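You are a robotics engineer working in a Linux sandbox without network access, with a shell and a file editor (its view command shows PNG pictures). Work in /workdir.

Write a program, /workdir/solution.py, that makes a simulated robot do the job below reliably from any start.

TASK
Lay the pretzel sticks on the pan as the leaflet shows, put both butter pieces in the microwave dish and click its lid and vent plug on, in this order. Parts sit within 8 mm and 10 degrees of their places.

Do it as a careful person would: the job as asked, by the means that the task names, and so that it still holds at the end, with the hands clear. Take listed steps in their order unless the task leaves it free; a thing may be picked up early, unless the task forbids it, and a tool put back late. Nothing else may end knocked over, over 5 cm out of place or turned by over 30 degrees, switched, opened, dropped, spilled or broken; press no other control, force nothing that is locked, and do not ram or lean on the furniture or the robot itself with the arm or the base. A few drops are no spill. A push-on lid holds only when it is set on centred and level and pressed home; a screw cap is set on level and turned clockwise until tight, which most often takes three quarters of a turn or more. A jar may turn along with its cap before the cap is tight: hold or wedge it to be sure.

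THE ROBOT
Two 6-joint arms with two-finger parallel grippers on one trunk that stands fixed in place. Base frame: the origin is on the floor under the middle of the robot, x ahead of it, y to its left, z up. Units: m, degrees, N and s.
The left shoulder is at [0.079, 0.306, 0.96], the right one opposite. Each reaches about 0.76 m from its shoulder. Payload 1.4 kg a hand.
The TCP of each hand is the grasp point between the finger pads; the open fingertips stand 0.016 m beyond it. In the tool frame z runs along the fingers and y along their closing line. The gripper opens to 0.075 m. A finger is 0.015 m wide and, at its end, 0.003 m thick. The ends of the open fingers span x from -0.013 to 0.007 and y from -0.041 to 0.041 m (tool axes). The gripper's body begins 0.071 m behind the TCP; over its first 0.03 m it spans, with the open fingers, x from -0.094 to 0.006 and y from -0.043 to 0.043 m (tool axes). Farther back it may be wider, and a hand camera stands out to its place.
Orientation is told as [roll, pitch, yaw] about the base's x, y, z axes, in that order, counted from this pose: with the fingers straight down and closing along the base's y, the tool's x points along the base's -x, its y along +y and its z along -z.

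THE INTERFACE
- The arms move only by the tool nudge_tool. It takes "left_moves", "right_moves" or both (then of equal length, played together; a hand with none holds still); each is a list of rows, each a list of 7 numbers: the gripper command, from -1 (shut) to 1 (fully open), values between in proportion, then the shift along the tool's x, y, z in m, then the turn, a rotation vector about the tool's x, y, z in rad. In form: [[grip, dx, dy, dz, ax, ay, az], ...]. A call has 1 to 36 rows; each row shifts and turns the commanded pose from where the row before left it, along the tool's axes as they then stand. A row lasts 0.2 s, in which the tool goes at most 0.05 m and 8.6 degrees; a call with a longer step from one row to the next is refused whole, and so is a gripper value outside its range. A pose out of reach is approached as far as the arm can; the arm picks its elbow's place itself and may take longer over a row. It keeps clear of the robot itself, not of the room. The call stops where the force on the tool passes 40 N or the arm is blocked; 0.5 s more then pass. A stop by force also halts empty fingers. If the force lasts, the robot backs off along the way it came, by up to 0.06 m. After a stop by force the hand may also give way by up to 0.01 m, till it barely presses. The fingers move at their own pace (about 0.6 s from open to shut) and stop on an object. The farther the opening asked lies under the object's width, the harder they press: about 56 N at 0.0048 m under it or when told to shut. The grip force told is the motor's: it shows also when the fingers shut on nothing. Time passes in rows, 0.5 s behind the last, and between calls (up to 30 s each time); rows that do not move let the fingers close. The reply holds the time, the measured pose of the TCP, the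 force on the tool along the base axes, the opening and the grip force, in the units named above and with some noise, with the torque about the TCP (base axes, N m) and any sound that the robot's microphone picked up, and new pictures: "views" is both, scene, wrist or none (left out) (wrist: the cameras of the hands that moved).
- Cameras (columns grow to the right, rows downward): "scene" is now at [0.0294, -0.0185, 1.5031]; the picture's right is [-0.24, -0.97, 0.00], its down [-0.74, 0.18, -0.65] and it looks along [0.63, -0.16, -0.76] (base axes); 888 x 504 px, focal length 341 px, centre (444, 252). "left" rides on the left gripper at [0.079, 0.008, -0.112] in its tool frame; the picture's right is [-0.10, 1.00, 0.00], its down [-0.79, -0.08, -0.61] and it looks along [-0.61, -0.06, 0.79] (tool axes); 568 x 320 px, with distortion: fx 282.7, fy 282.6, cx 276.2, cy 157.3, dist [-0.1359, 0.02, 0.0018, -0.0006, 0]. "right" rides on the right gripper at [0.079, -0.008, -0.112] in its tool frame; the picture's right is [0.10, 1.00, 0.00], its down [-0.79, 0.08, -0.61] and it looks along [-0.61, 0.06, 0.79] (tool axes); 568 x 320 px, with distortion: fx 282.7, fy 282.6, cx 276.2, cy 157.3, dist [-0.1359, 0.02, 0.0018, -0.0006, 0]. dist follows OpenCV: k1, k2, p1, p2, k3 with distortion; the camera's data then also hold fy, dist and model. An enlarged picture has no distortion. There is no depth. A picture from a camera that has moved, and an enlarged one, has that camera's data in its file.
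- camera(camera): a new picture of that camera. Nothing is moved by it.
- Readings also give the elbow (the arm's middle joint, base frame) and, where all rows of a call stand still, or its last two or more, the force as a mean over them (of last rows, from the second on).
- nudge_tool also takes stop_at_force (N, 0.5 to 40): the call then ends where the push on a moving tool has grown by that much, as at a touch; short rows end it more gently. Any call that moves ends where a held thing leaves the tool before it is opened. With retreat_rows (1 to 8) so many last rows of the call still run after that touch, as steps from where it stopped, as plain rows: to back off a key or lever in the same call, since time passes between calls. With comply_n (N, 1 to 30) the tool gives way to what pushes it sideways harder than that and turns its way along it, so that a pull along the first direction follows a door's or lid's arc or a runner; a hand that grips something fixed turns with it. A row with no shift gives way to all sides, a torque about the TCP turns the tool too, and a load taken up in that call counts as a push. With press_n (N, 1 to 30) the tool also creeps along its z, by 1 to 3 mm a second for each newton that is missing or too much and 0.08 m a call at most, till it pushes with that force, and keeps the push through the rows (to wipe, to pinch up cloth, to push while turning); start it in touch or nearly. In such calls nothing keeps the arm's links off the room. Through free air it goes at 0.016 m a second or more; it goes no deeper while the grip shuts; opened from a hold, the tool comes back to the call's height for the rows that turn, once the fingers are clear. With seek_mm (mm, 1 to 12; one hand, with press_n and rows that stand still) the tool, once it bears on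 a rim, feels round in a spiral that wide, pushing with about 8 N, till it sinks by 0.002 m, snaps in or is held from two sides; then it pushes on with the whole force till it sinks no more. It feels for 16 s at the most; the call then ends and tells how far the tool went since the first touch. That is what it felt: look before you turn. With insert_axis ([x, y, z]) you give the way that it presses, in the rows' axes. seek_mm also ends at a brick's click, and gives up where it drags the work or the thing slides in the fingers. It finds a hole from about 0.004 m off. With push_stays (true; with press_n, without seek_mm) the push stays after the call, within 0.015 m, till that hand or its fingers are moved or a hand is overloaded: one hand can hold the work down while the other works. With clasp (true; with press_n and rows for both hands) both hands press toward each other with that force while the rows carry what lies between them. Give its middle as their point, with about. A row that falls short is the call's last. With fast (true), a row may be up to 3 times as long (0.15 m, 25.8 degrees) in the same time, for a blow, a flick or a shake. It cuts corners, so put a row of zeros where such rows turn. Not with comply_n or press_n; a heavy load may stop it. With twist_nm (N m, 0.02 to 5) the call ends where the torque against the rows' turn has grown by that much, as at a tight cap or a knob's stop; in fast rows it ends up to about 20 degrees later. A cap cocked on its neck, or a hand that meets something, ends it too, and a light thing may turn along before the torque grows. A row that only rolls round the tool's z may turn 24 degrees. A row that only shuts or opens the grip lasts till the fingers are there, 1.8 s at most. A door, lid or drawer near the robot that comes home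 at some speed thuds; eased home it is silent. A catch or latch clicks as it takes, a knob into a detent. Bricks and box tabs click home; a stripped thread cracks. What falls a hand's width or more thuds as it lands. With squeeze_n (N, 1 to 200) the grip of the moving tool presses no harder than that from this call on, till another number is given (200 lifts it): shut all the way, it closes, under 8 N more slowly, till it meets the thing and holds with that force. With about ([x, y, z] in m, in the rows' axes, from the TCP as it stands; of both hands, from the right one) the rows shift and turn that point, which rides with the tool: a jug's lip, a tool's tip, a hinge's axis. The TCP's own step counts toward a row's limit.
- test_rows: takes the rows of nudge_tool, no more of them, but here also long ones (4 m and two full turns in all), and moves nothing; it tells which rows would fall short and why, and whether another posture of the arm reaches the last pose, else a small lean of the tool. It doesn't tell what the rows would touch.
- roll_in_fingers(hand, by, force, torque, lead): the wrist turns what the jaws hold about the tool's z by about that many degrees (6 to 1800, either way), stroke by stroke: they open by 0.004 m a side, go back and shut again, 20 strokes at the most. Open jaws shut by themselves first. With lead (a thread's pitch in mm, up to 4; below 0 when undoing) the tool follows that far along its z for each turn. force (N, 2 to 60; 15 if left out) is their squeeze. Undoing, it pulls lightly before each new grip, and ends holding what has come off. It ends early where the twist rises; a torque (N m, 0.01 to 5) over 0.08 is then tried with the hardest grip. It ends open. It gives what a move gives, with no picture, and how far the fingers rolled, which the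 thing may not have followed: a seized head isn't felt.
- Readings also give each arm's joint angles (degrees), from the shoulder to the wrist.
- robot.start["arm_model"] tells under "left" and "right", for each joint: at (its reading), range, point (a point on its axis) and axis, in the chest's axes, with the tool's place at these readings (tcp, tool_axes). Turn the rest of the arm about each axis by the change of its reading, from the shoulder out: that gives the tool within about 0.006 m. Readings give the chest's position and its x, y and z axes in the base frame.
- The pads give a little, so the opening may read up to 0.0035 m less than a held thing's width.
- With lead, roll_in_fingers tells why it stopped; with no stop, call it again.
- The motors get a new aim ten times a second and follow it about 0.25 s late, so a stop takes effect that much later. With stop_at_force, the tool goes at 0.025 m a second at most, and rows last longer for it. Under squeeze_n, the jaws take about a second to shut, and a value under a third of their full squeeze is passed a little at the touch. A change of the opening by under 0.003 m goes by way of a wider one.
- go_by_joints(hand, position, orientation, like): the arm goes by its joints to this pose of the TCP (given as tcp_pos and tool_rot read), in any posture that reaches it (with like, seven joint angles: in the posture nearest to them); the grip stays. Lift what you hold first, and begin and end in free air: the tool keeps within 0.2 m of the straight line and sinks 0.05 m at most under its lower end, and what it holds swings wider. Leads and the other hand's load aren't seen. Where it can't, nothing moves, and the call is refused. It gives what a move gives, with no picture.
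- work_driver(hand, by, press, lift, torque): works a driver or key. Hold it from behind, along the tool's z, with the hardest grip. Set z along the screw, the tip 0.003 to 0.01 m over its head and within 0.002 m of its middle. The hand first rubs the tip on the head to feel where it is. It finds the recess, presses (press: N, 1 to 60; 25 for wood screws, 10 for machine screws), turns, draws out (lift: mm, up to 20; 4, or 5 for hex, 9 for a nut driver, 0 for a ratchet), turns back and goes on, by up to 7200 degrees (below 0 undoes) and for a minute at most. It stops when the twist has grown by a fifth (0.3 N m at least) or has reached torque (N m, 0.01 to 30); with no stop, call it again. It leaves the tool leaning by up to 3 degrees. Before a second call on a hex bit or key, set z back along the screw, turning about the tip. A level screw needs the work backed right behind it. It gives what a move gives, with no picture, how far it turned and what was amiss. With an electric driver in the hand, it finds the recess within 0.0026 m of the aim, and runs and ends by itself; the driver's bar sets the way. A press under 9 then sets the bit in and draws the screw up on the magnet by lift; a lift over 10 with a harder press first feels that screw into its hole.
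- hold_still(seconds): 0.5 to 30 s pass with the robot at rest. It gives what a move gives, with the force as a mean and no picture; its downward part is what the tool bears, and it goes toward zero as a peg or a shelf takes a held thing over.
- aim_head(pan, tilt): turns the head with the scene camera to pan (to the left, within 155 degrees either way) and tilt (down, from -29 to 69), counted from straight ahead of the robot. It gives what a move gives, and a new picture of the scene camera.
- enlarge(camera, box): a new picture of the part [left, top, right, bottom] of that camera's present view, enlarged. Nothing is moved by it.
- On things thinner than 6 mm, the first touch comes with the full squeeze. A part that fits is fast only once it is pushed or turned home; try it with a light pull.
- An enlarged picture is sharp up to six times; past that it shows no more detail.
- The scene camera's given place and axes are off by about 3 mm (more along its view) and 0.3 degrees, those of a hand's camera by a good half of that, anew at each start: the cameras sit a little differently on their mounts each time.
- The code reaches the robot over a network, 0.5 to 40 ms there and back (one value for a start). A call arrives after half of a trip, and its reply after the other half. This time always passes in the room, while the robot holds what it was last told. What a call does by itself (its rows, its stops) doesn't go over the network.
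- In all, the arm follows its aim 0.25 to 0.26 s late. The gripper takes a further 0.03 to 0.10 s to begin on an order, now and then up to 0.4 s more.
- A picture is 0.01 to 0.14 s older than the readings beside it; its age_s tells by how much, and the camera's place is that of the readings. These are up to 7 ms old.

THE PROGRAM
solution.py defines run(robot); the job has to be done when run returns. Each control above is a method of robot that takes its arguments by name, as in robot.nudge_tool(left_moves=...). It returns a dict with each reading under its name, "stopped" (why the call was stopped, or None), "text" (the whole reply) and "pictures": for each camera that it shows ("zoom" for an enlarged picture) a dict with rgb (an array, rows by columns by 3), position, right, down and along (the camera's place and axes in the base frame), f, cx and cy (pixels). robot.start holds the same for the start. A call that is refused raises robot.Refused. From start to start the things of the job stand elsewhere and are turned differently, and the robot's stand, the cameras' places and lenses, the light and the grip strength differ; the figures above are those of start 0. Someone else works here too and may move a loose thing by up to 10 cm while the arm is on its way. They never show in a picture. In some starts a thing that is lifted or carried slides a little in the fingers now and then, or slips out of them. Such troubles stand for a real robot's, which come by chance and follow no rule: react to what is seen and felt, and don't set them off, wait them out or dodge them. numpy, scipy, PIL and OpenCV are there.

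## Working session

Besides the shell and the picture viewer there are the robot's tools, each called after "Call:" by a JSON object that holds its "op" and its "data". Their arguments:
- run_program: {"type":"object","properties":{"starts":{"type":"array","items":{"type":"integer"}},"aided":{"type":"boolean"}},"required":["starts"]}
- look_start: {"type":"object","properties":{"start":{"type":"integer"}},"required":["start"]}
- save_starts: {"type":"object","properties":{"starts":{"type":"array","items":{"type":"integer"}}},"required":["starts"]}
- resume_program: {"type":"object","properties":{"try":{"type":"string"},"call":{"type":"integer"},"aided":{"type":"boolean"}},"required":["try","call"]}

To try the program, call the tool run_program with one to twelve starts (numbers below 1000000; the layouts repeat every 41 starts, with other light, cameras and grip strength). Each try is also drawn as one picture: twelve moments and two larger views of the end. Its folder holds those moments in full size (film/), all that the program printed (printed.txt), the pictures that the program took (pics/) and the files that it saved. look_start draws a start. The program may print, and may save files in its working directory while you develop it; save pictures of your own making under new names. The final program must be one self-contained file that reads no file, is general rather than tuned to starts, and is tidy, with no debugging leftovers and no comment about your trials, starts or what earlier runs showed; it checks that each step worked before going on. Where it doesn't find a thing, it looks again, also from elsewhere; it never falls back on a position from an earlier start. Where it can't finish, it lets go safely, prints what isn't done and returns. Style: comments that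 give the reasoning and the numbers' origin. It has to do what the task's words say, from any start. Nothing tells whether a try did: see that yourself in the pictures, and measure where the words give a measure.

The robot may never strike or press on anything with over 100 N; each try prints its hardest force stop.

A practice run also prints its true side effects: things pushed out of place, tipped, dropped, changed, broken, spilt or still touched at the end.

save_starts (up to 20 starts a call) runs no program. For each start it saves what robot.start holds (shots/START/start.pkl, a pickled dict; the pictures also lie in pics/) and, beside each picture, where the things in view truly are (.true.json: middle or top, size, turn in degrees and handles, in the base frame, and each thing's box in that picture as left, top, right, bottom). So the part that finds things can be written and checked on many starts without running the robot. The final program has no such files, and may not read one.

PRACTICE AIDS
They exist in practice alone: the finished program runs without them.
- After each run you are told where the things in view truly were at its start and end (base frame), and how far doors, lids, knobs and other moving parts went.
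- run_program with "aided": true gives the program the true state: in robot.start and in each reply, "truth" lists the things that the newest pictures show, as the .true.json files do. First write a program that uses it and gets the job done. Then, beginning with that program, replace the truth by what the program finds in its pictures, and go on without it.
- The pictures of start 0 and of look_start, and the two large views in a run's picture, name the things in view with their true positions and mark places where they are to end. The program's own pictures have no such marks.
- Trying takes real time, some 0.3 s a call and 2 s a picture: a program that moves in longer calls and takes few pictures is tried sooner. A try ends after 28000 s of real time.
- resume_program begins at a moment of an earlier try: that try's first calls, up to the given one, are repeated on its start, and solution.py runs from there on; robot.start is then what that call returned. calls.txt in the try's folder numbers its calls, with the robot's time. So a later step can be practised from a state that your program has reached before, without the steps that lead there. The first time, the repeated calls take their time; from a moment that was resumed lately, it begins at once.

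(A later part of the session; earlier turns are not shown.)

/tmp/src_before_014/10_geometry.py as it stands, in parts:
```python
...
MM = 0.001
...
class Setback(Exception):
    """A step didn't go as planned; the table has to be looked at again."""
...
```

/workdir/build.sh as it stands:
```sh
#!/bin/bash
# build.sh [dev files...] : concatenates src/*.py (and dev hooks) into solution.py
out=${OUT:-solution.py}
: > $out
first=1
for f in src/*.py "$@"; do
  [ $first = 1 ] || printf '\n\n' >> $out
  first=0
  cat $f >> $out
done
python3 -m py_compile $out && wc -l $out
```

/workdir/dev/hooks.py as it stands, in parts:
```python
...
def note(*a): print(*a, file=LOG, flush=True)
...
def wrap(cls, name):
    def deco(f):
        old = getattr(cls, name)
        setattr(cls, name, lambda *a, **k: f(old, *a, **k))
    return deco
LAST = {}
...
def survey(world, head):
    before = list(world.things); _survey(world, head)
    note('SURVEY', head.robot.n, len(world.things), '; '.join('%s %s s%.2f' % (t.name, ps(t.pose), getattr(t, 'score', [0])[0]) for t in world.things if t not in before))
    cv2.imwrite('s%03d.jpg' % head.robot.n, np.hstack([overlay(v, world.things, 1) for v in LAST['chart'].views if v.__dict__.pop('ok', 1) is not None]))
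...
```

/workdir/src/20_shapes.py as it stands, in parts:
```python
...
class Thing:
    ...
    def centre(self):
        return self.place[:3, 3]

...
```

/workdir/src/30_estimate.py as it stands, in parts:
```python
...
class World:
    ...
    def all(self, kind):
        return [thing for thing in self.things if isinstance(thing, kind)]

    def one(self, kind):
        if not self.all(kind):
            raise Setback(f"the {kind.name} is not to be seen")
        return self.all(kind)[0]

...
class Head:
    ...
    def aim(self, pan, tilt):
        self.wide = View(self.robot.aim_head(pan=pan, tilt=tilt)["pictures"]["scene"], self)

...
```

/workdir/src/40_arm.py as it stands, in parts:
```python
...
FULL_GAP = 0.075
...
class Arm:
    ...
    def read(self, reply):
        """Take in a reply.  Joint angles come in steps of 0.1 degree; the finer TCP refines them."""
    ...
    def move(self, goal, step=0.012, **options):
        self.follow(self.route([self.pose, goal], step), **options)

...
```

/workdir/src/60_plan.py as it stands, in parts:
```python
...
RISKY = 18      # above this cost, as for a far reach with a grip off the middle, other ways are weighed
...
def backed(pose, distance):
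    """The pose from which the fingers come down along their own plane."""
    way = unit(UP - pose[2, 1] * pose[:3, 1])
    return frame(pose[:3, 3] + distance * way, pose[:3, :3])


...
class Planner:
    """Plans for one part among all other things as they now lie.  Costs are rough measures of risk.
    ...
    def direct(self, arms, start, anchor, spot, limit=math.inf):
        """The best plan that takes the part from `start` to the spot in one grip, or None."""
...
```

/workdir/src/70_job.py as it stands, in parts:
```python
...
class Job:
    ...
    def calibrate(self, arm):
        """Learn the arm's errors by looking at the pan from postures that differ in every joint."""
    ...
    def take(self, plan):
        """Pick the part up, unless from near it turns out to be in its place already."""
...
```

Call:
{"op": "run_program", "data": {"starts": [10,13,18], "aided": true}}

```text
start 10: the program ran to its end; ended at 1313 s after 819 calls; force stops 0; side effects: salted stick broken; rye stick broken; salted stick broken; salted stick broken; salted stick broken; butter half broken; picture: runs/025_start10/film.png
truly, at the start (base frame, m): fluted pan middle [0.47, -0.105, 0.734], turned -90.0 degrees; salted pretzel stick middle [0.403, 0.373, 0.751], turned 3.0 degrees; rye pretzel stick middle [0.412, 0.185, 0.751], turned 2.0 degrees; salted pretzel stick middle [0.409, 0.326, 0.751], turned 2.0 degrees; rye pretzel stick middle [0.402, 0.279, 0.751], turned 4.0 degrees; salted pretzel stick middle [0.297, 0.042, 0.737], turned -101.0 degrees; rye pretzel stick middle [0.42, 0.092, 0.751], turned 2.0 degrees; salted pretzel stick middle [0.284, 0.245, 0.737], turned -72.0 degrees; microwave dish middle [0.439, -0.431, 0.748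], turned -90.0 degrees; whole butter stick middle [0.341, -0.448, 0.747], turned -87.0 degrees; half butter stick middle [0.305, -0.346, 0.747], turned 29.0 degrees; microwave dish lid middle [0.562, -0.425, 0.737], turned -91.0 degrees; vent plug middle [0.313, -0.103, 0.736], turned 25.0 degrees; butter board middle [0.339, -0.403, 0.728], turned -87.0 degrees; plug rest middle [0.327, -0.21, 0.731], turned -90.0 degrees; dough board middle [0.409, 0.232, 0.732], turned -87.0 degrees
truly, at the end (base frame, m): fluted pan middle [0.47, -0.105, 0.734], turned -90.0 degrees; salted pretzel stick middle [0.402, 0.372, 0.751], turned 2.0 degrees; rye pretzel stick middle [0.412, 0.186, 0.751], turned 2.0 degrees; salted pretzel stick middle [0.409, 0.326, 0.751], turned 1.0 degrees; rye pretzel stick middle [0.402, 0.278, 0.751], turned 4.0 degrees; salted pretzel stick middle [0.296, 0.042, 0.737], turned -101.0 degrees; rye pretzel stick middle [0.421, 0.092, 0.751], turned 2.0 degrees; salted pretzel stick middle [0.285, 0.245, 0.737], turned -72.0 degrees; microwave dish middle [0.439, -0.431, 0.748], turned -90.0 degrees; whole butter stick middle [0.345, -0.449, 0.747], turned -88.0 degrees; half butter stick middle [0.303, -0.346, 0.746], turned 29.0 degrees; microwave dish lid middle [0.562, -0.425, 0.737], turned -91.0 degrees; vent plug middle [0.313, -0.103, 0.736], turned 25.0 degrees; butter board middle [0.34, -0.403, 0.728], turned -87.0 degrees; caddy handle middle [0.342, -0.655, 0.751], turned 0.0 degrees; caddy slat middle [0.397, -0.65, 0.753], turned -90.0 degrees

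start 13: the program ran to its end; ended at 710 s after 443 calls; force stops 0; side effects: salted stick broken; rye stick broken; salted stick broken; rye stick broken; salted stick broken; rye stick broken; picture: runs/025_start13/film.png
truly, at the start (base frame, m): fluted pan middle [0.469, 0.004, 0.734], turned -87.0 degrees; salted pretzel stick middle [0.469, 0.494, 0.751], turned 3.0 degrees; rye pretzel stick middle [0.48, 0.306, 0.751], turned 2.0 degrees; salted pretzel stick middle [0.476, 0.447, 0.751], turned 2.0 degrees; rye pretzel stick middle [0.469, 0.4, 0.751], turned 4.0 degrees; salted pretzel stick middle [0.316, 0.246, 0.737], turned 104.0 degrees; rye pretzel stick middle [0.488, 0.212, 0.751], turned 2.0 degrees; salted pretzel stick middle [0.479, 0.353, 0.751], turned 3.0 degrees; microwave dish middle [0.447, -0.288, 0.748], turned -95.0 degrees; whole butter stick middle [0.34, -0.272, 0.747], turned 108.0 degrees; half butter stick middle [0.298, 0.087, 0.741], turned 131.0 degrees; microwave dish lid middle [0.553, -0.292, 0.737], turned -87.0 degrees; vent plug middle [0.327, -0.026, 0.736], turned -44.0 degrees; plug rest middle [0.327, -0.11, 0.731], turned -90.0 degrees; butter board middle [0.333, -0.291, 0.728], turned -83.0 degrees; dough board middle [0.477, 0.353, 0.732], turned -87.0 degrees
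truly, at the end (base frame, m): fluted pan middle [0.469, 0.004, 0.734], turned -87.0 degrees; salted pretzel stick middle [0.47, 0.494, 0.751], turned 2.0 degrees; rye pretzel stick middle [0.48, 0.306, 0.751], turned 2.0 degrees; salted pretzel stick middle [0.476, 0.446, 0.751], turned 2.0 degrees; rye pretzel stick middle [0.469, 0.4, 0.751], turned 5.0 degrees; salted pretzel stick middle [0.318, 0.247, 0.737], turned 104.0 degrees; rye pretzel stick middle [0.488, 0.213, 0.751], turned 2.0 degrees; salted pretzel stick middle [0.48, 0.351, 0.751], turned 3.0 degrees; microwave dish middle [0.447, -0.288, 0.748], turned -95.0 degrees; whole butter stick middle [0.341, -0.272, 0.747], turned 108.0 degrees; half butter stick middle [0.298, 0.087, 0.741], turned 131.0 degrees; microwave dish lid middle [0.553, -0.292, 0.737], turned -87.0 degrees; vent plug middle [0.327, -0.026, 0.736], turned -44.0 degrees; caddy handle middle [0.342, -0.555, 0.751], turned 0.0 degrees; caddy slat middle [0.397, -0.55, 0.753], turned -90.0 degrees; caddy slat middle [0.442, -0.55, 0.753], turned -90.0 degrees

start 18: the program ran to its end; ended at 505 s after 318 calls; force stops 0; side effects: salted stick broken; rye stick broken; salted stick broken; rye stick broken; salted stick broken; rye stick broken; picture: runs/025_start18/film.png
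truly, at the start (base frame, m): fluted pan middle [0.526, -0.171, 0.734], turned -90.0 degrees; salted pretzel stick middle [0.51, 0.339, 0.751], turned 0.0 degrees; rye pretzel stick middle [0.511, 0.151, 0.751], turned -1.0 degrees; salted pretzel stick middle [0.514, 0.292, 0.751], turned -1.0 degrees; rye pretzel stick middle [0.505, 0.245, 0.751], turned 1.0 degrees; salted pretzel stick middle [0.506, 0.104, 0.751], turned 1.0 degrees; rye pretzel stick middle [0.376, 0.091, 0.737], turned 92.0 degrees; salted pretzel stick middle [0.513, 0.198, 0.751], turned 0.0 degrees; microwave dish middle [0.493, -0.463, 0.748], turned -89.0 degrees; whole butter stick middle [0.392, -0.528, 0.747], turned -126.0 degrees; half butter stick middle [0.395, -0.394, 0.747], turned 31.0 degrees; microwave dish lid middle [0.595, -0.455, 0.737], turned -90.0 degrees; vent plug middle [0.367, -0.085, 0.736], turned 144.0 degrees; plug rest middle [0.377, -0.26, 0.731], turned -90.0 degrees; butter board middle [0.39, -0.455, 0.728], turned -90.0 degrees; dough board middle [0.51, 0.198, 0.732], turned -90.0 degrees
truly, at the end (base frame, m): fluted pan middle [0.526, -0.171, 0.734], turned -90.0 degrees; salted pretzel stick middle [0.51, 0.34, 0.751], turned 0.0 degrees; rye pretzel stick middle [0.511, 0.15, 0.751], turned -1.0 degrees; salted pretzel stick middle [0.514, 0.291, 0.751], turned -1.0 degrees; rye pretzel stick middle [0.505, 0.246, 0.751], turned 1.0 degrees; salted pretzel stick middle [0.505, 0.105, 0.751], turned 1.0 degrees; rye pretzel stick middle [0.376, 0.091, 0.737], turned 92.0 degrees; salted pretzel stick middle [0.513, 0.2, 0.751], turned 0.0 degrees; microwave dish middle [0.493, -0.463, 0.748], turned -89.0 degrees; whole butter stick middle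 [0.392, -0.528, 0.747], turned -126.0 degrees; half butter stick middle [0.395, -0.394, 0.747], turned 32.0 degrees; microwave dish lid middle [0.595, -0.455, 0.737], turned -90.0 degrees; vent plug middle [0.367, -0.085, 0.736], turned 144.0 degrees; butter board middle [0.39, -0.455, 0.728], turned -90.0 degrees; caddy handle middle [0.392, -0.705, 0.751], turned 0.0 degrees; plug rest middle [0.377, -0.26, 0.731], turned -90.0 degrees
```

```bash
cd /workdir; cat > dev/exp.py <<'P'
import sys,glob,collections,numpy as np
E=[]
for f in sorted(glob.glob(f'runs/{sys.argv[1]}*/log.txt')):
    s=int(f.split('start')[1].split('/')[0])
    for l in open(f):
        if l.startswith('EXP'): E.append((s,)+eval(l[4:]))
for s,q,o,name,out in sorted(E,key=lambda e:e[1:3]):
    A=np.array([[*seq[0],*seq[-1]] for _,_,seq in out])
    print(s,q,o,name,'n',len(out),'gap %.1f-%.1f'%(A[:,[0,4]].min(),A[:,[0,4]].max()),'dt %.1f-%.1f'%(A[:,3].min(),A[:,3].max()),'F',''.join('a'*int(a[2])+'b'*int(a[6])+'%x'%min(15,round(a[5])) for a in A))
P
python3 dev/exp.py 025
```

```text
10 12 22.5 ry n 37 gap 21.6-26.0 dt 1.1-2.8 F 4b0a4a4a4a34a44b8a4a534a34a4a44a4a4b0a6b0a4a4a3a3a3a34334b0b0b0
13 12 22.5 ry n 9 gap 22.1-25.9 dt 1.4-2.4 F b0a5ab4a6a4000
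18 12 22.5 ry n 14 gap 21.8-25.9 dt 0.9-2.4 F b44b4a4b5a64434a6a000
10 25 22.5 ry n 40 gap 21.2-25.6 dt 0.7-2.0 F a44a44a3a4a3a444a43a4a4a4a4a44a333344334a4444a4a34b6a3a4a4a3b7
13 25 22.5 ry n 11 gap 21.8-25.6 dt 0.7-1.6 F a6a4b3a3ab0a6a8a4000
18 25 22.5 ry n 10 gap 17.3-25.7 dt 0.9-1.6 F 4a35a0a0a3a4000
10 200 21.3 ry n 8 gap 21.2-24.0 dt 0.9-1.3 F a55565a000
13 200 21.3 ry n 16 gap 20.5-25.0 dt 0.9-1.6 F a3a4a3a2a5a3b0a0a3a5a5a6a4a000
18 200 21.3 ry n 17 gap 19.7-35.8 dt 0.9-1.4 F a0a6a9ab0a4ab0ab0a45a33a3a1a2000
10 200 22 sa n 40 gap 20.6-26.0 dt 0.7-1.7 F 44a45a34b8a34a4a4a4a54a4a34a22b0232a3b3a2a232a2a32a2a32a322a00
13 200 22 sa n 3 gap 20.8-25.3 dt 0.9-1.2 F a00a0
18 200 22 sa n 7 gap 21.1-25.2 dt 0.9-1.2 F a6a4a8a6a000
10 200 22.5 sa n 37 gap 21.2-26.0 dt 0.7-1.7 F a4a3a4a34a44a34a5a22b3a32a3a3a3a3a2a23a2a32a2a332a2a3a3a3a3a000
13 200 22.5 sa n 12 gap 21.8-25.9 dt 0.7-1.3 F a3a5a3a3a37a2a3a3a000
18 200 22.5 sa n 4 gap 22.1-25.7 dt 1.0-1.7 F a7b0a00
10 200 23 sa n 15 gap 23.0-26.4 dt 0.7-1.6 F 3a3a3a43a3a3a3a3a3a3a3a000
13 200 23 sa n 29 gap 21.1-26.2 dt 0.9-2.0 F a3a4a3b0a63a3a0a3a3a3a6a65a5a3a3a5a53a3a33a3a3f000
18 200 23 sa n 9 gap 21.4-26.2 dt 0.9-1.7 F a3b3a5a355000
10 200 23.7 sa n 9 gap 23.6-27.2 dt 0.7-1.7 F a2a32a2b1a3a000
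13 200 23.7 sa n 9 gap 22.4-27.2 dt 0.7-1.6 F a34a2a4a2b2a000
18 200 23.7 sa n 4 gap 22.6-26.4 dt 0.9-1.7 F 2a000
10 200 29.3 wh n 40 gap 30.2-30.4 dt 0.7-1.1 F 7666666665566555565666666566666665666666
13 200 29.3 wh n 4 gap 29.4-30.1 dt 0.7-1.5 F 7ab000
18 200 29.3 wh n 3 gap 25.4-29.3 dt 0.9-1.0 F b000
10 200 30 ha n 10 gap 30.0-30.8 dt 0.9-1.3 F 446a5556a000
13 200 30 ha n 18 gap 29.4-33.0 dt 0.9-1.3 F ab445a445ab6444ab4a44a45a000
18 200 30 ha n 3 gap 30.0-30.0 dt 0.9-1.1 F a000
```

```bash
cd /workdir; cat > dev/x1.py <<'P'
REG = [(2, 20), (1.5, 21), (2.5, 20), (1.5, 20.3)]
def raw(s, seq, **k):
    r = s.robot.nudge_tool(**{s.name + '_moves': [[2 * o * MM / FULL_GAP - 1, 0, 0, 0, 0, 0, 0] for o in seq]}, **k); s.read(r)
    if r['stopped']: s.command = s.reading
    return round(s.gap * 1e3, 1), r[s.name + '_gripper_force'], int(bool(r['stopped'])), round(r['clock'] - LAST['t'], 1)
@wrap(Arm, 'grip')
def _(old, s, opening, **k):
    if 'squeeze_n' not in k: return old(s, opening, **k)
    RNG = LAST['rng']; top = s.opening * 1e3; out = []
    q, o = REG[(LAST['i'] + LAST['k']) % len(REG)]; bad = 0
    for n in range(48):
        LAST['t'] = 0; start = float(RNG.uniform(32, max(top, 33))); LAST['t'] = raw(s, [start])[3]
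        seq = [raw(s, [o] * 16, squeeze_n=q)]
        out.append((round(start, 1), True, seq))
        bad = (bad + 1) * (seq[-1][0] + seq[-1][1] / 1.35 < 24.2)
        if bad > 2: break
    note('EXP', (q, o, LAST['name'], out))
    old(s, top * MM); s.move(backed(s.pose, 0.04))
    raise Setback('exp')
@wrap(Job, 'do')
def _(old, s):
    for arm in s.arms: arm.move(arm.park, 0.045)
    s.head.aim(0, 58); survey(s.world, s.head)
    LAST['rng'] = np.random.default_rng(int(s.world.one(Pan).centre[1] * 1e6) % 100000); LAST['k'] = LAST['rng'].integers(4)
    arm = s.arms[0]; s.calibrate(arm)
    for LAST['i'], p in enumerate(s.world.all(Stick)):
        LAST['name'] = p.name[:2]
        try: s.take(Planner(s.world, p).direct([arm], p.place, None, p.place, RISKY))
        except Exception as e: note(e)
P
./build.sh dev/hooks.py dev/x1.py
```

```text
2280 solution.py
```

Call:
{"op": "run_program", "data": {"starts": [0,9,10,11,13,16,18,19], "aided": true}}

```text
start 0: the program ran to its end; ended at 1457 s after 559 calls; force stops 0; side effects: salted stick broken; picture: runs/026_start0/film.png
truly, at the start (base frame, m): fluted pan middle [0.531, -0.096, 0.734], turned -91.0 degrees; salted pretzel stick middle [0.465, 0.412, 0.751], turned 12.0 degrees; rye pretzel stick middle [0.533, 0.212, 0.751], turned -1.0 degrees; salted pretzel stick middle [0.535, 0.353, 0.751], turned -1.0 degrees; rye pretzel stick middle [0.415, 0.302, 0.746], turned -1.0 degrees; salted pretzel stick middle [0.381, -0.075, 0.737], turned 97.0 degrees; rye pretzel stick middle [0.525, 0.156, 0.751], turned 172.0 degrees; salted pretzel stick middle [0.534, 0.259, 0.751], turned 0.0 degrees; microwave dish middle [0.496, -0.404, 0.748], turned -92.0 degrees; whole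 butter stick middle [0.396, -0.437, 0.747], turned -95.0 degrees; half butter stick middle [0.391, -0.332, 0.747], turned 82.0 degrees; microwave dish lid middle [0.595, -0.405, 0.737], turned -90.0 degrees; vent plug middle [0.33, -0.319, 0.736], turned 46.0 degrees; plug rest middle [0.377, -0.21, 0.731], turned -90.0 degrees; dough board middle [0.532, 0.259, 0.732], turned -90.0 degrees; butter board middle [0.399, -0.392, 0.728], turned -95.0 degrees
truly, at the end (base frame, m): fluted pan middle [0.531, -0.096, 0.734], turned -91.0 degrees; salted pretzel stick middle [0.466, 0.411, 0.751], turned 12.0 degrees; rye pretzel stick middle [0.533, 0.21, 0.751], turned -1.0 degrees; salted pretzel stick middle [0.536, 0.354, 0.751], turned -1.0 degrees; rye pretzel stick middle [0.409, 0.301, 0.746], turned 0.0 degrees; salted pretzel stick middle [0.376, -0.074, 0.737], turned 97.0 degrees; rye pretzel stick middle [0.524, 0.156, 0.751], turned 172.0 degrees; salted pretzel stick middle [0.535, 0.261, 0.751], turned 0.0 degrees; microwave dish middle [0.496, -0.404, 0.748], turned -92.0 degrees; whole butter stick middle [0.396, -0.437, 0.747], turned -95.0 degrees; half butter stick middle [0.391, -0.332, 0.747], turned 82.0 degrees; microwave dish lid middle [0.595, -0.405, 0.737], turned -90.0 degrees; vent plug middle [0.33, -0.319, 0.736], turned 46.0 degrees; dough board middle [0.532, 0.26, 0.732], turned -90.0 degrees; caddy handle middle [0.392, -0.655, 0.751], turned 0.0 degrees; butter board middle [0.399, -0.392, 0.728], turned -95.0 degrees

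start 9: the program ran to its end; ended at 1787 s after 684 calls; force stops 0; side effects: salted stick broken; salted stick broken; picture: runs/026_start9/film.png
truly, at the start (base frame, m): fluted pan middle [0.464, -0.067, 0.734], turned 90.0 degrees; salted pretzel stick middle [0.471, 0.412, 0.751], turned 0.0 degrees; rye pretzel stick middle [0.33, 0.288, 0.737], turned 88.0 degrees; salted pretzel stick middle [0.475, 0.365, 0.751], turned -1.0 degrees; rye pretzel stick middle [0.466, 0.318, 0.751], turned 1.0 degrees; salted pretzel stick middle [0.468, 0.2, 0.751], turned -13.0 degrees; rye pretzel stick middle [0.366, 0.133, 0.748], turned -2.0 degrees; salted pretzel stick middle [0.474, 0.271, 0.751], turned -1.0 degrees; microwave dish middle [0.444, -0.344, 0.748], turned -93.0 degrees; whole butter stick middle [0.324, -0.401, 0.747], turned -99.0 degrees; half butter stick middle [0.32, -0.073, 0.741], turned 87.0 degrees; microwave dish lid middle [0.545, -0.355, 0.737], turned -90.0 degrees; vent plug middle [0.322, 0.011, 0.736], turned -27.0 degrees; plug rest middle [0.327, -0.16, 0.731], turned -90.0 degrees; dough board middle [0.471, 0.271, 0.732], turned -90.0 degrees; butter board middle [0.332, -0.356, 0.728], turned -99.0 degrees
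truly, at the end (base frame, m): fluted pan middle [0.464, -0.067, 0.734], turned 90.0 degrees; salted pretzel stick middle [0.472, 0.413, 0.751], turned 0.0 degrees; rye pretzel stick middle [0.329, 0.288, 0.737], turned 88.0 degrees; salted pretzel stick middle [0.475, 0.362, 0.751], turned -1.0 degrees; rye pretzel stick middle [0.466, 0.318, 0.751], turned 2.0 degrees; salted pretzel stick middle [0.47, 0.2, 0.751], turned -14.0 degrees; rye pretzel stick middle [0.358, 0.135, 0.747], turned -1.0 degrees; salted pretzel stick middle [0.475, 0.269, 0.751], turned 0.0 degrees; microwave dish middle [0.444, -0.344, 0.748], turned -93.0 degrees; whole butter stick middle [0.324, -0.401, 0.747], turned -99.0 degrees; half butter stick middle [0.32, -0.073, 0.741], turned 87.0 degrees; microwave dish lid middle [0.545, -0.355, 0.737], turned -90.0 degrees; vent plug middle [0.322, 0.011, 0.736], turned -27.0 degrees; dough board middle [0.471, 0.271, 0.732], turned -90.0 degrees; leaflet middle [0.697, 0.201, 0.83], turned -84.0 degrees; caddy handle middle [0.342, -0.605, 0.751], turned 0.0 degrees

start 10: the program ran to its end; ended at 1733 s after 666 calls; force stops 0; side effects: none; picture: runs/026_start10/film.png
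truly, at the start (base frame, m): fluted pan middle [0.47, -0.105, 0.734], turned -90.0 degrees; salted pretzel stick middle [0.403, 0.373, 0.751], turned 3.0 degrees; rye pretzel stick middle [0.412, 0.185, 0.751], turned 2.0 degrees; salted pretzel stick middle [0.409, 0.326, 0.751], turned 2.0 degrees; rye pretzel stick middle [0.402, 0.279, 0.751], turned 4.0 degrees; salted pretzel stick middle [0.297, 0.042, 0.737], turned -101.0 degrees; rye pretzel stick middle [0.42, 0.092, 0.751], turned 2.0 degrees; salted pretzel stick middle [0.284, 0.245, 0.737], turned -72.0 degrees; microwave dish middle [0.439, -0.431, 0.748], turned -90.0 degrees; whole butter stick middle [0.341, -0.448, 0.747], turned -87.0 degrees; half butter stick middle [0.305, -0.346, 0.747], turned 29.0 degrees; microwave dish lid middle [0.562, -0.425, 0.737], turned -91.0 degrees; vent plug middle [0.313, -0.103, 0.736], turned 25.0 degrees; butter board middle [0.339, -0.403, 0.728], turned -87.0 degrees; plug rest middle [0.327, -0.21, 0.731], turned -90.0 degrees; dough board middle [0.409, 0.232, 0.732], turned -87.0 degrees
truly, at the end (base frame, m): fluted pan middle [0.485, -0.155, 0.734], turned -90.0 degrees; salted pretzel stick middle [0.403, 0.372, 0.751], turned 1.0 degrees; rye pretzel stick middle [0.413, 0.189, 0.751], turned 2.0 degrees; salted pretzel stick middle [0.408, 0.326, 0.751], turned 1.0 degrees; rye pretzel stick middle [0.403, 0.279, 0.751], turned 4.0 degrees; salted pretzel stick middle [0.296, 0.042, 0.737], turned -101.0 degrees; rye pretzel stick middle [0.421, 0.094, 0.751], turned 2.0 degrees; salted pretzel stick middle [0.284, 0.245, 0.737], turned -72.0 degrees; microwave dish middle [0.439, -0.431, 0.748], turned -90.0 degrees; whole butter stick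 middle [0.341, -0.448, 0.747], turned -87.0 degrees; half butter stick middle [0.305, -0.346, 0.747], turned 29.0 degrees; microwave dish lid middle [0.562, -0.425, 0.737], turned -91.0 degrees; vent plug middle [0.313, -0.103, 0.736], turned 25.0 degrees; dough board middle [0.409, 0.233, 0.732], turned -87.0 degrees; caddy handle middle [0.342, -0.655, 0.751], turned 0.0 degrees; leaflet middle [0.696, 0.146, 0.83], turned -84.0 degrees

start 11: the program ran to its end; ended at 1247 s after 489 calls; force stops 0; side effects: rye stick broken; picture: runs/026_start11/film.png
truly, at the start (base frame, m): fluted pan middle [0.42, -0.063, 0.734], turned -92.0 degrees; salted pretzel stick middle [0.41, 0.439, 0.751], turned 0.0 degrees; rye pretzel stick middle [0.291, 0.255, 0.737], turned 98.0 degrees; salted pretzel stick middle [0.414, 0.392, 0.751], turned -1.0 degrees; rye pretzel stick middle [0.405, 0.345, 0.751], turned 1.0 degrees; salted pretzel stick middle [0.401, 0.246, 0.751], turned -173.0 degrees; rye pretzel stick middle [0.302, 0.136, 0.748], turned -10.0 degrees; salted pretzel stick middle [0.413, 0.298, 0.751], turned 0.0 degrees; microwave dish middle [0.396, -0.352, 0.748], turned -88.0 degrees; whole butter stick middle [0.292, -0.397, 0.747], turned -95.0 degrees; half butter stick middle [0.303, -0.276, 0.747], turned -95.0 degrees; microwave dish lid middle [0.495, -0.355, 0.737], turned -90.0 degrees; vent plug middle [0.299, -0.017, 0.736], turned 75.0 degrees; plug rest middle [0.277, -0.16, 0.731], turned -90.0 degrees; butter board middle [0.296, -0.352, 0.728], turned -95.0 degrees; dough board middle [0.41, 0.298, 0.732], turned -90.0 degrees
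truly, at the end (base frame, m): fluted pan middle [0.42, -0.063, 0.734], turned -92.0 degrees; salted pretzel stick middle [0.409, 0.436, 0.751], turned -1.0 degrees; rye pretzel stick middle [0.29, 0.255, 0.737], turned 98.0 degrees; salted pretzel stick middle [0.414, 0.391, 0.751], turned -1.0 degrees; rye pretzel stick middle [0.406, 0.344, 0.751], turned 1.0 degrees; salted pretzel stick middle [0.401, 0.248, 0.751], turned -173.0 degrees; rye pretzel stick middle [0.297, 0.137, 0.747], turned -11.0 degrees; salted pretzel stick middle [0.413, 0.296, 0.751], turned -1.0 degrees; microwave dish middle [0.396, -0.352, 0.748], turned -88.0 degrees; whole butter stick middle [0.292, -0.397, 0.747], turned -95.0 degrees; half butter stick middle [0.303, -0.276, 0.747], turned -95.0 degrees; microwave dish lid middle [0.495, -0.355, 0.737], turned -90.0 degrees; vent plug middle [0.299, -0.017, 0.736], turned 75.0 degrees; dough board middle [0.41, 0.298, 0.732], turned -90.0 degrees; caddy handle middle [0.292, -0.605, 0.751], turned 0.0 degrees; caddy slat middle [0.347, -0.6, 0.753], turned -90.0 degrees

start 13: the program ran to its end; ended at 1327 s after 517 calls; force stops 0; side effects: salted stick broken; picture: runs/026_start13/film.png
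truly, at the start (base frame, m): fluted pan middle [0.469, 0.004, 0.734], turned -87.0 degrees; salted pretzel stick middle [0.469, 0.494, 0.751], turned 3.0 degrees; rye pretzel stick middle [0.48, 0.306, 0.751], turned 2.0 degrees; salted pretzel stick middle [0.476, 0.447, 0.751], turned 2.0 degrees; rye pretzel stick middle [0.469, 0.4, 0.751], turned 4.0 degrees; salted pretzel stick middle [0.316, 0.246, 0.737], turned 104.0 degrees; rye pretzel stick middle [0.488, 0.212, 0.751], turned 2.0 degrees; salted pretzel stick middle [0.479, 0.353, 0.751], turned 3.0 degrees; microwave dish middle [0.447, -0.288, 0.748], turned -95.0 degrees; whole butter stick middle [0.34, -0.272, 0.747], turned 108.0 degrees; half butter stick middle [0.298, 0.087, 0.741], turned 131.0 degrees; microwave dish lid middle [0.553, -0.292, 0.737], turned -87.0 degrees; vent plug middle [0.327, -0.026, 0.736], turned -44.0 degrees; plug rest middle [0.327, -0.11, 0.731], turned -90.0 degrees; butter board middle [0.333, -0.291, 0.728], turned -83.0 degrees; dough board middle [0.477, 0.353, 0.732], turned -87.0 degrees
truly, at the end (base frame, m): fluted pan middle [0.469, 0.004, 0.734], turned -87.0 degrees; salted pretzel stick middle [0.47, 0.494, 0.751], turned 3.0 degrees; rye pretzel stick middle [0.48, 0.306, 0.751], turned 2.0 degrees; salted pretzel stick middle [0.475, 0.449, 0.751], turned 2.0 degrees; rye pretzel stick middle [0.469, 0.396, 0.751], turned 4.0 degrees; salted pretzel stick middle [0.314, 0.245, 0.737], turned 104.0 degrees; rye pretzel stick middle [0.488, 0.212, 0.751], turned 2.0 degrees; salted pretzel stick middle [0.479, 0.352, 0.751], turned 3.0 degrees; microwave dish middle [0.447, -0.288, 0.748], turned -95.0 degrees; whole butter stick middle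 [0.34, -0.272, 0.747], turned 108.0 degrees; half butter stick middle [0.298, 0.087, 0.741], turned 131.0 degrees; microwave dish lid middle [0.553, -0.292, 0.737], turned -87.0 degrees; vent plug middle [0.327, -0.026, 0.736], turned -44.0 degrees; dough board middle [0.477, 0.354, 0.732], turned -87.0 degrees; caddy handle middle [0.342, -0.555, 0.751], turned 0.0 degrees; leaflet middle [0.703, 0.242, 0.83], turned -87.0 degrees

start 16: the program ran to its end; ended at 1687 s after 646 calls; force stops 0; side effects: none; picture: runs/026_start16/film.png
truly, at the start (base frame, m): fluted pan middle [0.47, -0.147, 0.734], turned -86.0 degrees; salted pretzel stick middle [0.462, 0.346, 0.751], turned 1.0 degrees; rye pretzel stick middle [0.332, 0.221, 0.737], turned 80.0 degrees; salted pretzel stick middle [0.467, 0.299, 0.751], turned 0.0 degrees; rye pretzel stick middle [0.458, 0.252, 0.751], turned 2.0 degrees; salted pretzel stick middle [0.452, 0.102, 0.751], turned 59.0 degrees; rye pretzel stick middle [0.318, -0.09, 0.737], turned 111.0 degrees; salted pretzel stick middle [0.467, 0.205, 0.751], turned 0.0 degrees; microwave dish middle [0.442, -0.471, 0.748], turned -93.0 degrees; whole butter stick middle [0.301, -0.521, 0.746], turned 107.0 degrees; half butter stick middle [0.34, -0.378, 0.747], turned -90.0 degrees; microwave dish lid middle [0.57, -0.437, 0.737], turned -99.0 degrees; vent plug middle [0.327, -0.315, 0.736], turned 101.0 degrees; plug rest middle [0.327, -0.26, 0.731], turned -90.0 degrees; butter board middle [0.34, -0.455, 0.728], turned -90.0 degrees; dough board middle [0.464, 0.205, 0.732], turned -89.0 degrees
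truly, at the end (base frame, m): fluted pan middle [0.47, -0.147, 0.734], turned -86.0 degrees; rye pretzel stick middle [0.328, 0.221, 0.737], turned 80.0 degrees; salted pretzel stick middle [0.467, 0.297, 0.751], turned 0.0 degrees; salted pretzel stick middle [0.451, 0.104, 0.751], turned 58.0 degrees; rye pretzel stick middle [0.33, -0.017, 0.737], turned 112.0 degrees; microwave dish middle [0.442, -0.471, 0.748], turned -93.0 degrees; whole butter stick middle [0.301, -0.521, 0.746], turned 107.0 degrees; half butter stick middle [0.34, -0.378, 0.747], turned -90.0 degrees; microwave dish lid middle [0.57, -0.437, 0.737], turned -99.0 degrees; vent plug middle [0.327, -0.315, 0.736], turned 101.0 degrees; plug rest middle [0.327, -0.26, 0.731], turned -90.0 degrees; butter board middle [0.34, -0.455, 0.728], turned -90.0 degrees; dough board middle [0.464, 0.206, 0.732], turned -89.0 degrees; caddy handle middle [0.342, -0.705, 0.751], turned 0.0 degrees; caddy slat middle [0.397, -0.7, 0.753], turned -90.0 degrees; caddy slat middle [0.442, -0.7, 0.753], turned -90.0 degrees

start 18: the program ran to its end; ended at 1331 s after 519 calls; force stops 0; side effects: rye stick broken; picture: runs/026_start18/film.png
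truly, at the start (base frame, m): fluted pan middle [0.526, -0.171, 0.734], turned -90.0 degrees; salted pretzel stick middle [0.51, 0.339, 0.751], turned 0.0 degrees; rye pretzel stick middle [0.511, 0.151, 0.751], turned -1.0 degrees; salted pretzel stick middle [0.514, 0.292, 0.751], turned -1.0 degrees; rye pretzel stick middle [0.505, 0.245, 0.751], turned 1.0 degrees; salted pretzel stick middle [0.506, 0.104, 0.751], turned 1.0 degrees; rye pretzel stick middle [0.376, 0.091, 0.737], turned 92.0 degrees; salted pretzel stick middle [0.513, 0.198, 0.751], turned 0.0 degrees; microwave dish middle [0.493, -0.463, 0.748], turned -89.0 degrees; whole butter stick middle [0.392, -0.528, 0.747], turned -126.0 degrees; half butter stick middle [0.395, -0.394, 0.747], turned 31.0 degrees; microwave dish lid middle [0.595, -0.455, 0.737], turned -90.0 degrees; vent plug middle [0.367, -0.085, 0.736], turned 144.0 degrees; plug rest middle [0.377, -0.26, 0.731], turned -90.0 degrees; butter board middle [0.39, -0.455, 0.728], turned -90.0 degrees; dough board middle [0.51, 0.198, 0.732], turned -90.0 degrees
truly, at the end (base frame, m): fluted pan middle [0.526, -0.171, 0.734], turned -90.0 degrees; salted pretzel stick middle [0.51, 0.34, 0.751], turned 0.0 degrees; rye pretzel stick middle [0.511, 0.151, 0.751], turned 0.0 degrees; salted pretzel stick middle [0.514, 0.289, 0.751], turned -1.0 degrees; rye pretzel stick middle [0.506, 0.244, 0.751], turned 1.0 degrees; salted pretzel stick middle [0.506, 0.103, 0.751], turned 1.0 degrees; rye pretzel stick middle [0.374, 0.091, 0.737], turned 92.0 degrees; salted pretzel stick middle [0.514, 0.197, 0.751], turned -1.0 degrees; microwave dish middle [0.493, -0.463, 0.748], turned -89.0 degrees; whole butter stick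 middle [0.392, -0.528, 0.747], turned -126.0 degrees; half butter stick middle [0.395, -0.394, 0.747], turned 31.0 degrees; microwave dish lid middle [0.595, -0.455, 0.737], turned -90.0 degrees; vent plug middle [0.367, -0.085, 0.736], turned 144.0 degrees; dough board middle [0.51, 0.196, 0.732], turned -90.0 degrees; leaflet middle [0.716, 0.023, 0.83], turned -90.0 degrees; butter board middle [0.39, -0.455, 0.728], turned -90.0 degrees

start 19: the program ran to its end; ended at 1144 s after 449 calls; force stops 0; side effects: salted stick broken; picture: runs/026_start19/film.png
truly, at the start (base frame, m): fluted pan middle [0.525, -0.079, 0.734], turned -90.0 degrees; salted pretzel stick middle [0.377, 0.233, 0.737], turned -75.0 degrees; rye pretzel stick middle [0.532, 0.246, 0.751], turned 3.0 degrees; salted pretzel stick middle [0.461, 0.444, 0.751], turned -165.0 degrees; rye pretzel stick middle [0.519, 0.34, 0.751], turned 5.0 degrees; salted pretzel stick middle [0.529, 0.199, 0.751], turned 5.0 degrees; rye pretzel stick middle [0.542, 0.153, 0.751], turned 3.0 degrees; salted pretzel stick middle [0.53, 0.293, 0.751], turned 4.0 degrees; microwave dish middle [0.498, -0.36, 0.748], turned -88.0 degrees; whole butter stick middle [0.377, -0.382, 0.747], turned 26.0 degrees; half butter stick middle [0.385, -0.034, 0.741], turned -159.0 degrees; microwave dish lid middle [0.595, -0.355, 0.737], turned -90.0 degrees; vent plug middle [0.337, -0.222, 0.736], turned -172.0 degrees; plug rest middle [0.377, -0.16, 0.731], turned -90.0 degrees; butter board middle [0.39, -0.355, 0.728], turned -90.0 degrees; dough board middle [0.527, 0.293, 0.732], turned -86.0 degrees
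truly, at the end (base frame, m): fluted pan middle [0.525, -0.079, 0.734], turned -90.0 degrees; salted pretzel stick middle [0.375, 0.232, 0.737], turned -74.0 degrees; rye pretzel stick middle [0.531, 0.248, 0.751], turned 3.0 degrees; salted pretzel stick middle [0.531, 0.4, 0.751], turned -166.0 degrees; rye pretzel stick middle [0.52, 0.339, 0.751], turned 5.0 degrees; salted pretzel stick middle [0.53, 0.198, 0.751], turned 5.0 degrees; rye pretzel stick middle [0.542, 0.151, 0.751], turned 4.0 degrees; salted pretzel stick middle [0.531, 0.294, 0.751], turned 4.0 degrees; microwave dish middle [0.498, -0.36, 0.748], turned -88.0 degrees; whole butter stick middle [0.377, -0.382, 0.747], turned 26.0 degrees; half butter stick middle [0.385, -0.034, 0.741], turned -159.0 degrees; microwave dish lid middle [0.595, -0.355, 0.737], turned -90.0 degrees; vent plug middle [0.337, -0.222, 0.736], turned -172.0 degrees; dough board middle [0.528, 0.293, 0.732], turned -86.0 degrees; leaflet middle [0.759, 0.196, 0.83], turned -82.0 degrees; caddy handle middle [0.392, -0.605, 0.751], turned 0.0 degrees
```

```bash
cd /workdir; cat > dev/exp.py <<'P'
import sys,glob,collections,numpy as np
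E=[]
for f in sorted(glob.glob(f'runs/{sys.argv[1]}*/log.txt')):
    s=int(f.split('start')[1].split('/')[0])
    for l in open(f):
        if l.startswith('EXP'): E.append((s,)+eval(l[4:]))
by=collections.defaultdict(list)
for s,q,o,name,out in E: by[q,o].append((s,name,np.array([[st,*seq[-1]] for st,_,seq in out])))
for k in sorted(by):
    v=by[k]; o=[]
    for s,name,A in v:
        w=A[:,1]+A[:,2]/1.35
        if A[:,3].any() or np.median(w[-3:])<24.8: o.append('%d%s n%d stops%d w%.1f'%(s,name,len(A),A[:,3].sum(),np.median(w[-3:])))
    print(k,'grips',sum(len(x[2]) for x in v),'|',' | '.join(o))
P
python3 dev/exp.py 026
```

```text
(1.5, 20.3) grips 592 | 0sa n33 stops1 w24.1 | 10ry n8 stops1 w24.0 | 11ry n10 stops0 w23.9 | 13sa n3 stops1 w20.6 | 16ry n48 stops0 w24.5 | 18ry n17 stops1 w23.8 | 9sa n41 stops1 w19.9
(1.5, 21) grips 515 | 10ry n48 stops1 w24.2 | 11sa n48 stops1 w25.1 | 16sa n48 stops8 w24.5 | 18ry n27 stops3 w24.1 | 19sa n22 stops2 w24.2 | 9sa n34 stops2 w22.0
(2, 20) grips 446 | 0sa n5 stops1 w20.0 | 11sa n6 stops1 w24.0 | 11ry n30 stops2 w23.6 | 13sa n5 stops0 w23.8 | 13ry n42 stops0 w24.0 | 16ry n48 stops0 w24.4 | 19sa n17 stops1 w20.0 | 19ry n5 stops0 w24.0
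(2.5, 20) grips 416 | 0ry n13 stops1 w23.9 | 11ry n17 stops1 w20.2 | 13ry n27 stops3 w23.7 | 18sa n28 stops6 w23.1 | 18ry n6 stops1 w20.4 | 19ry n48 stops0 w24.6 | 9sa n37 stops3 w23.9
```

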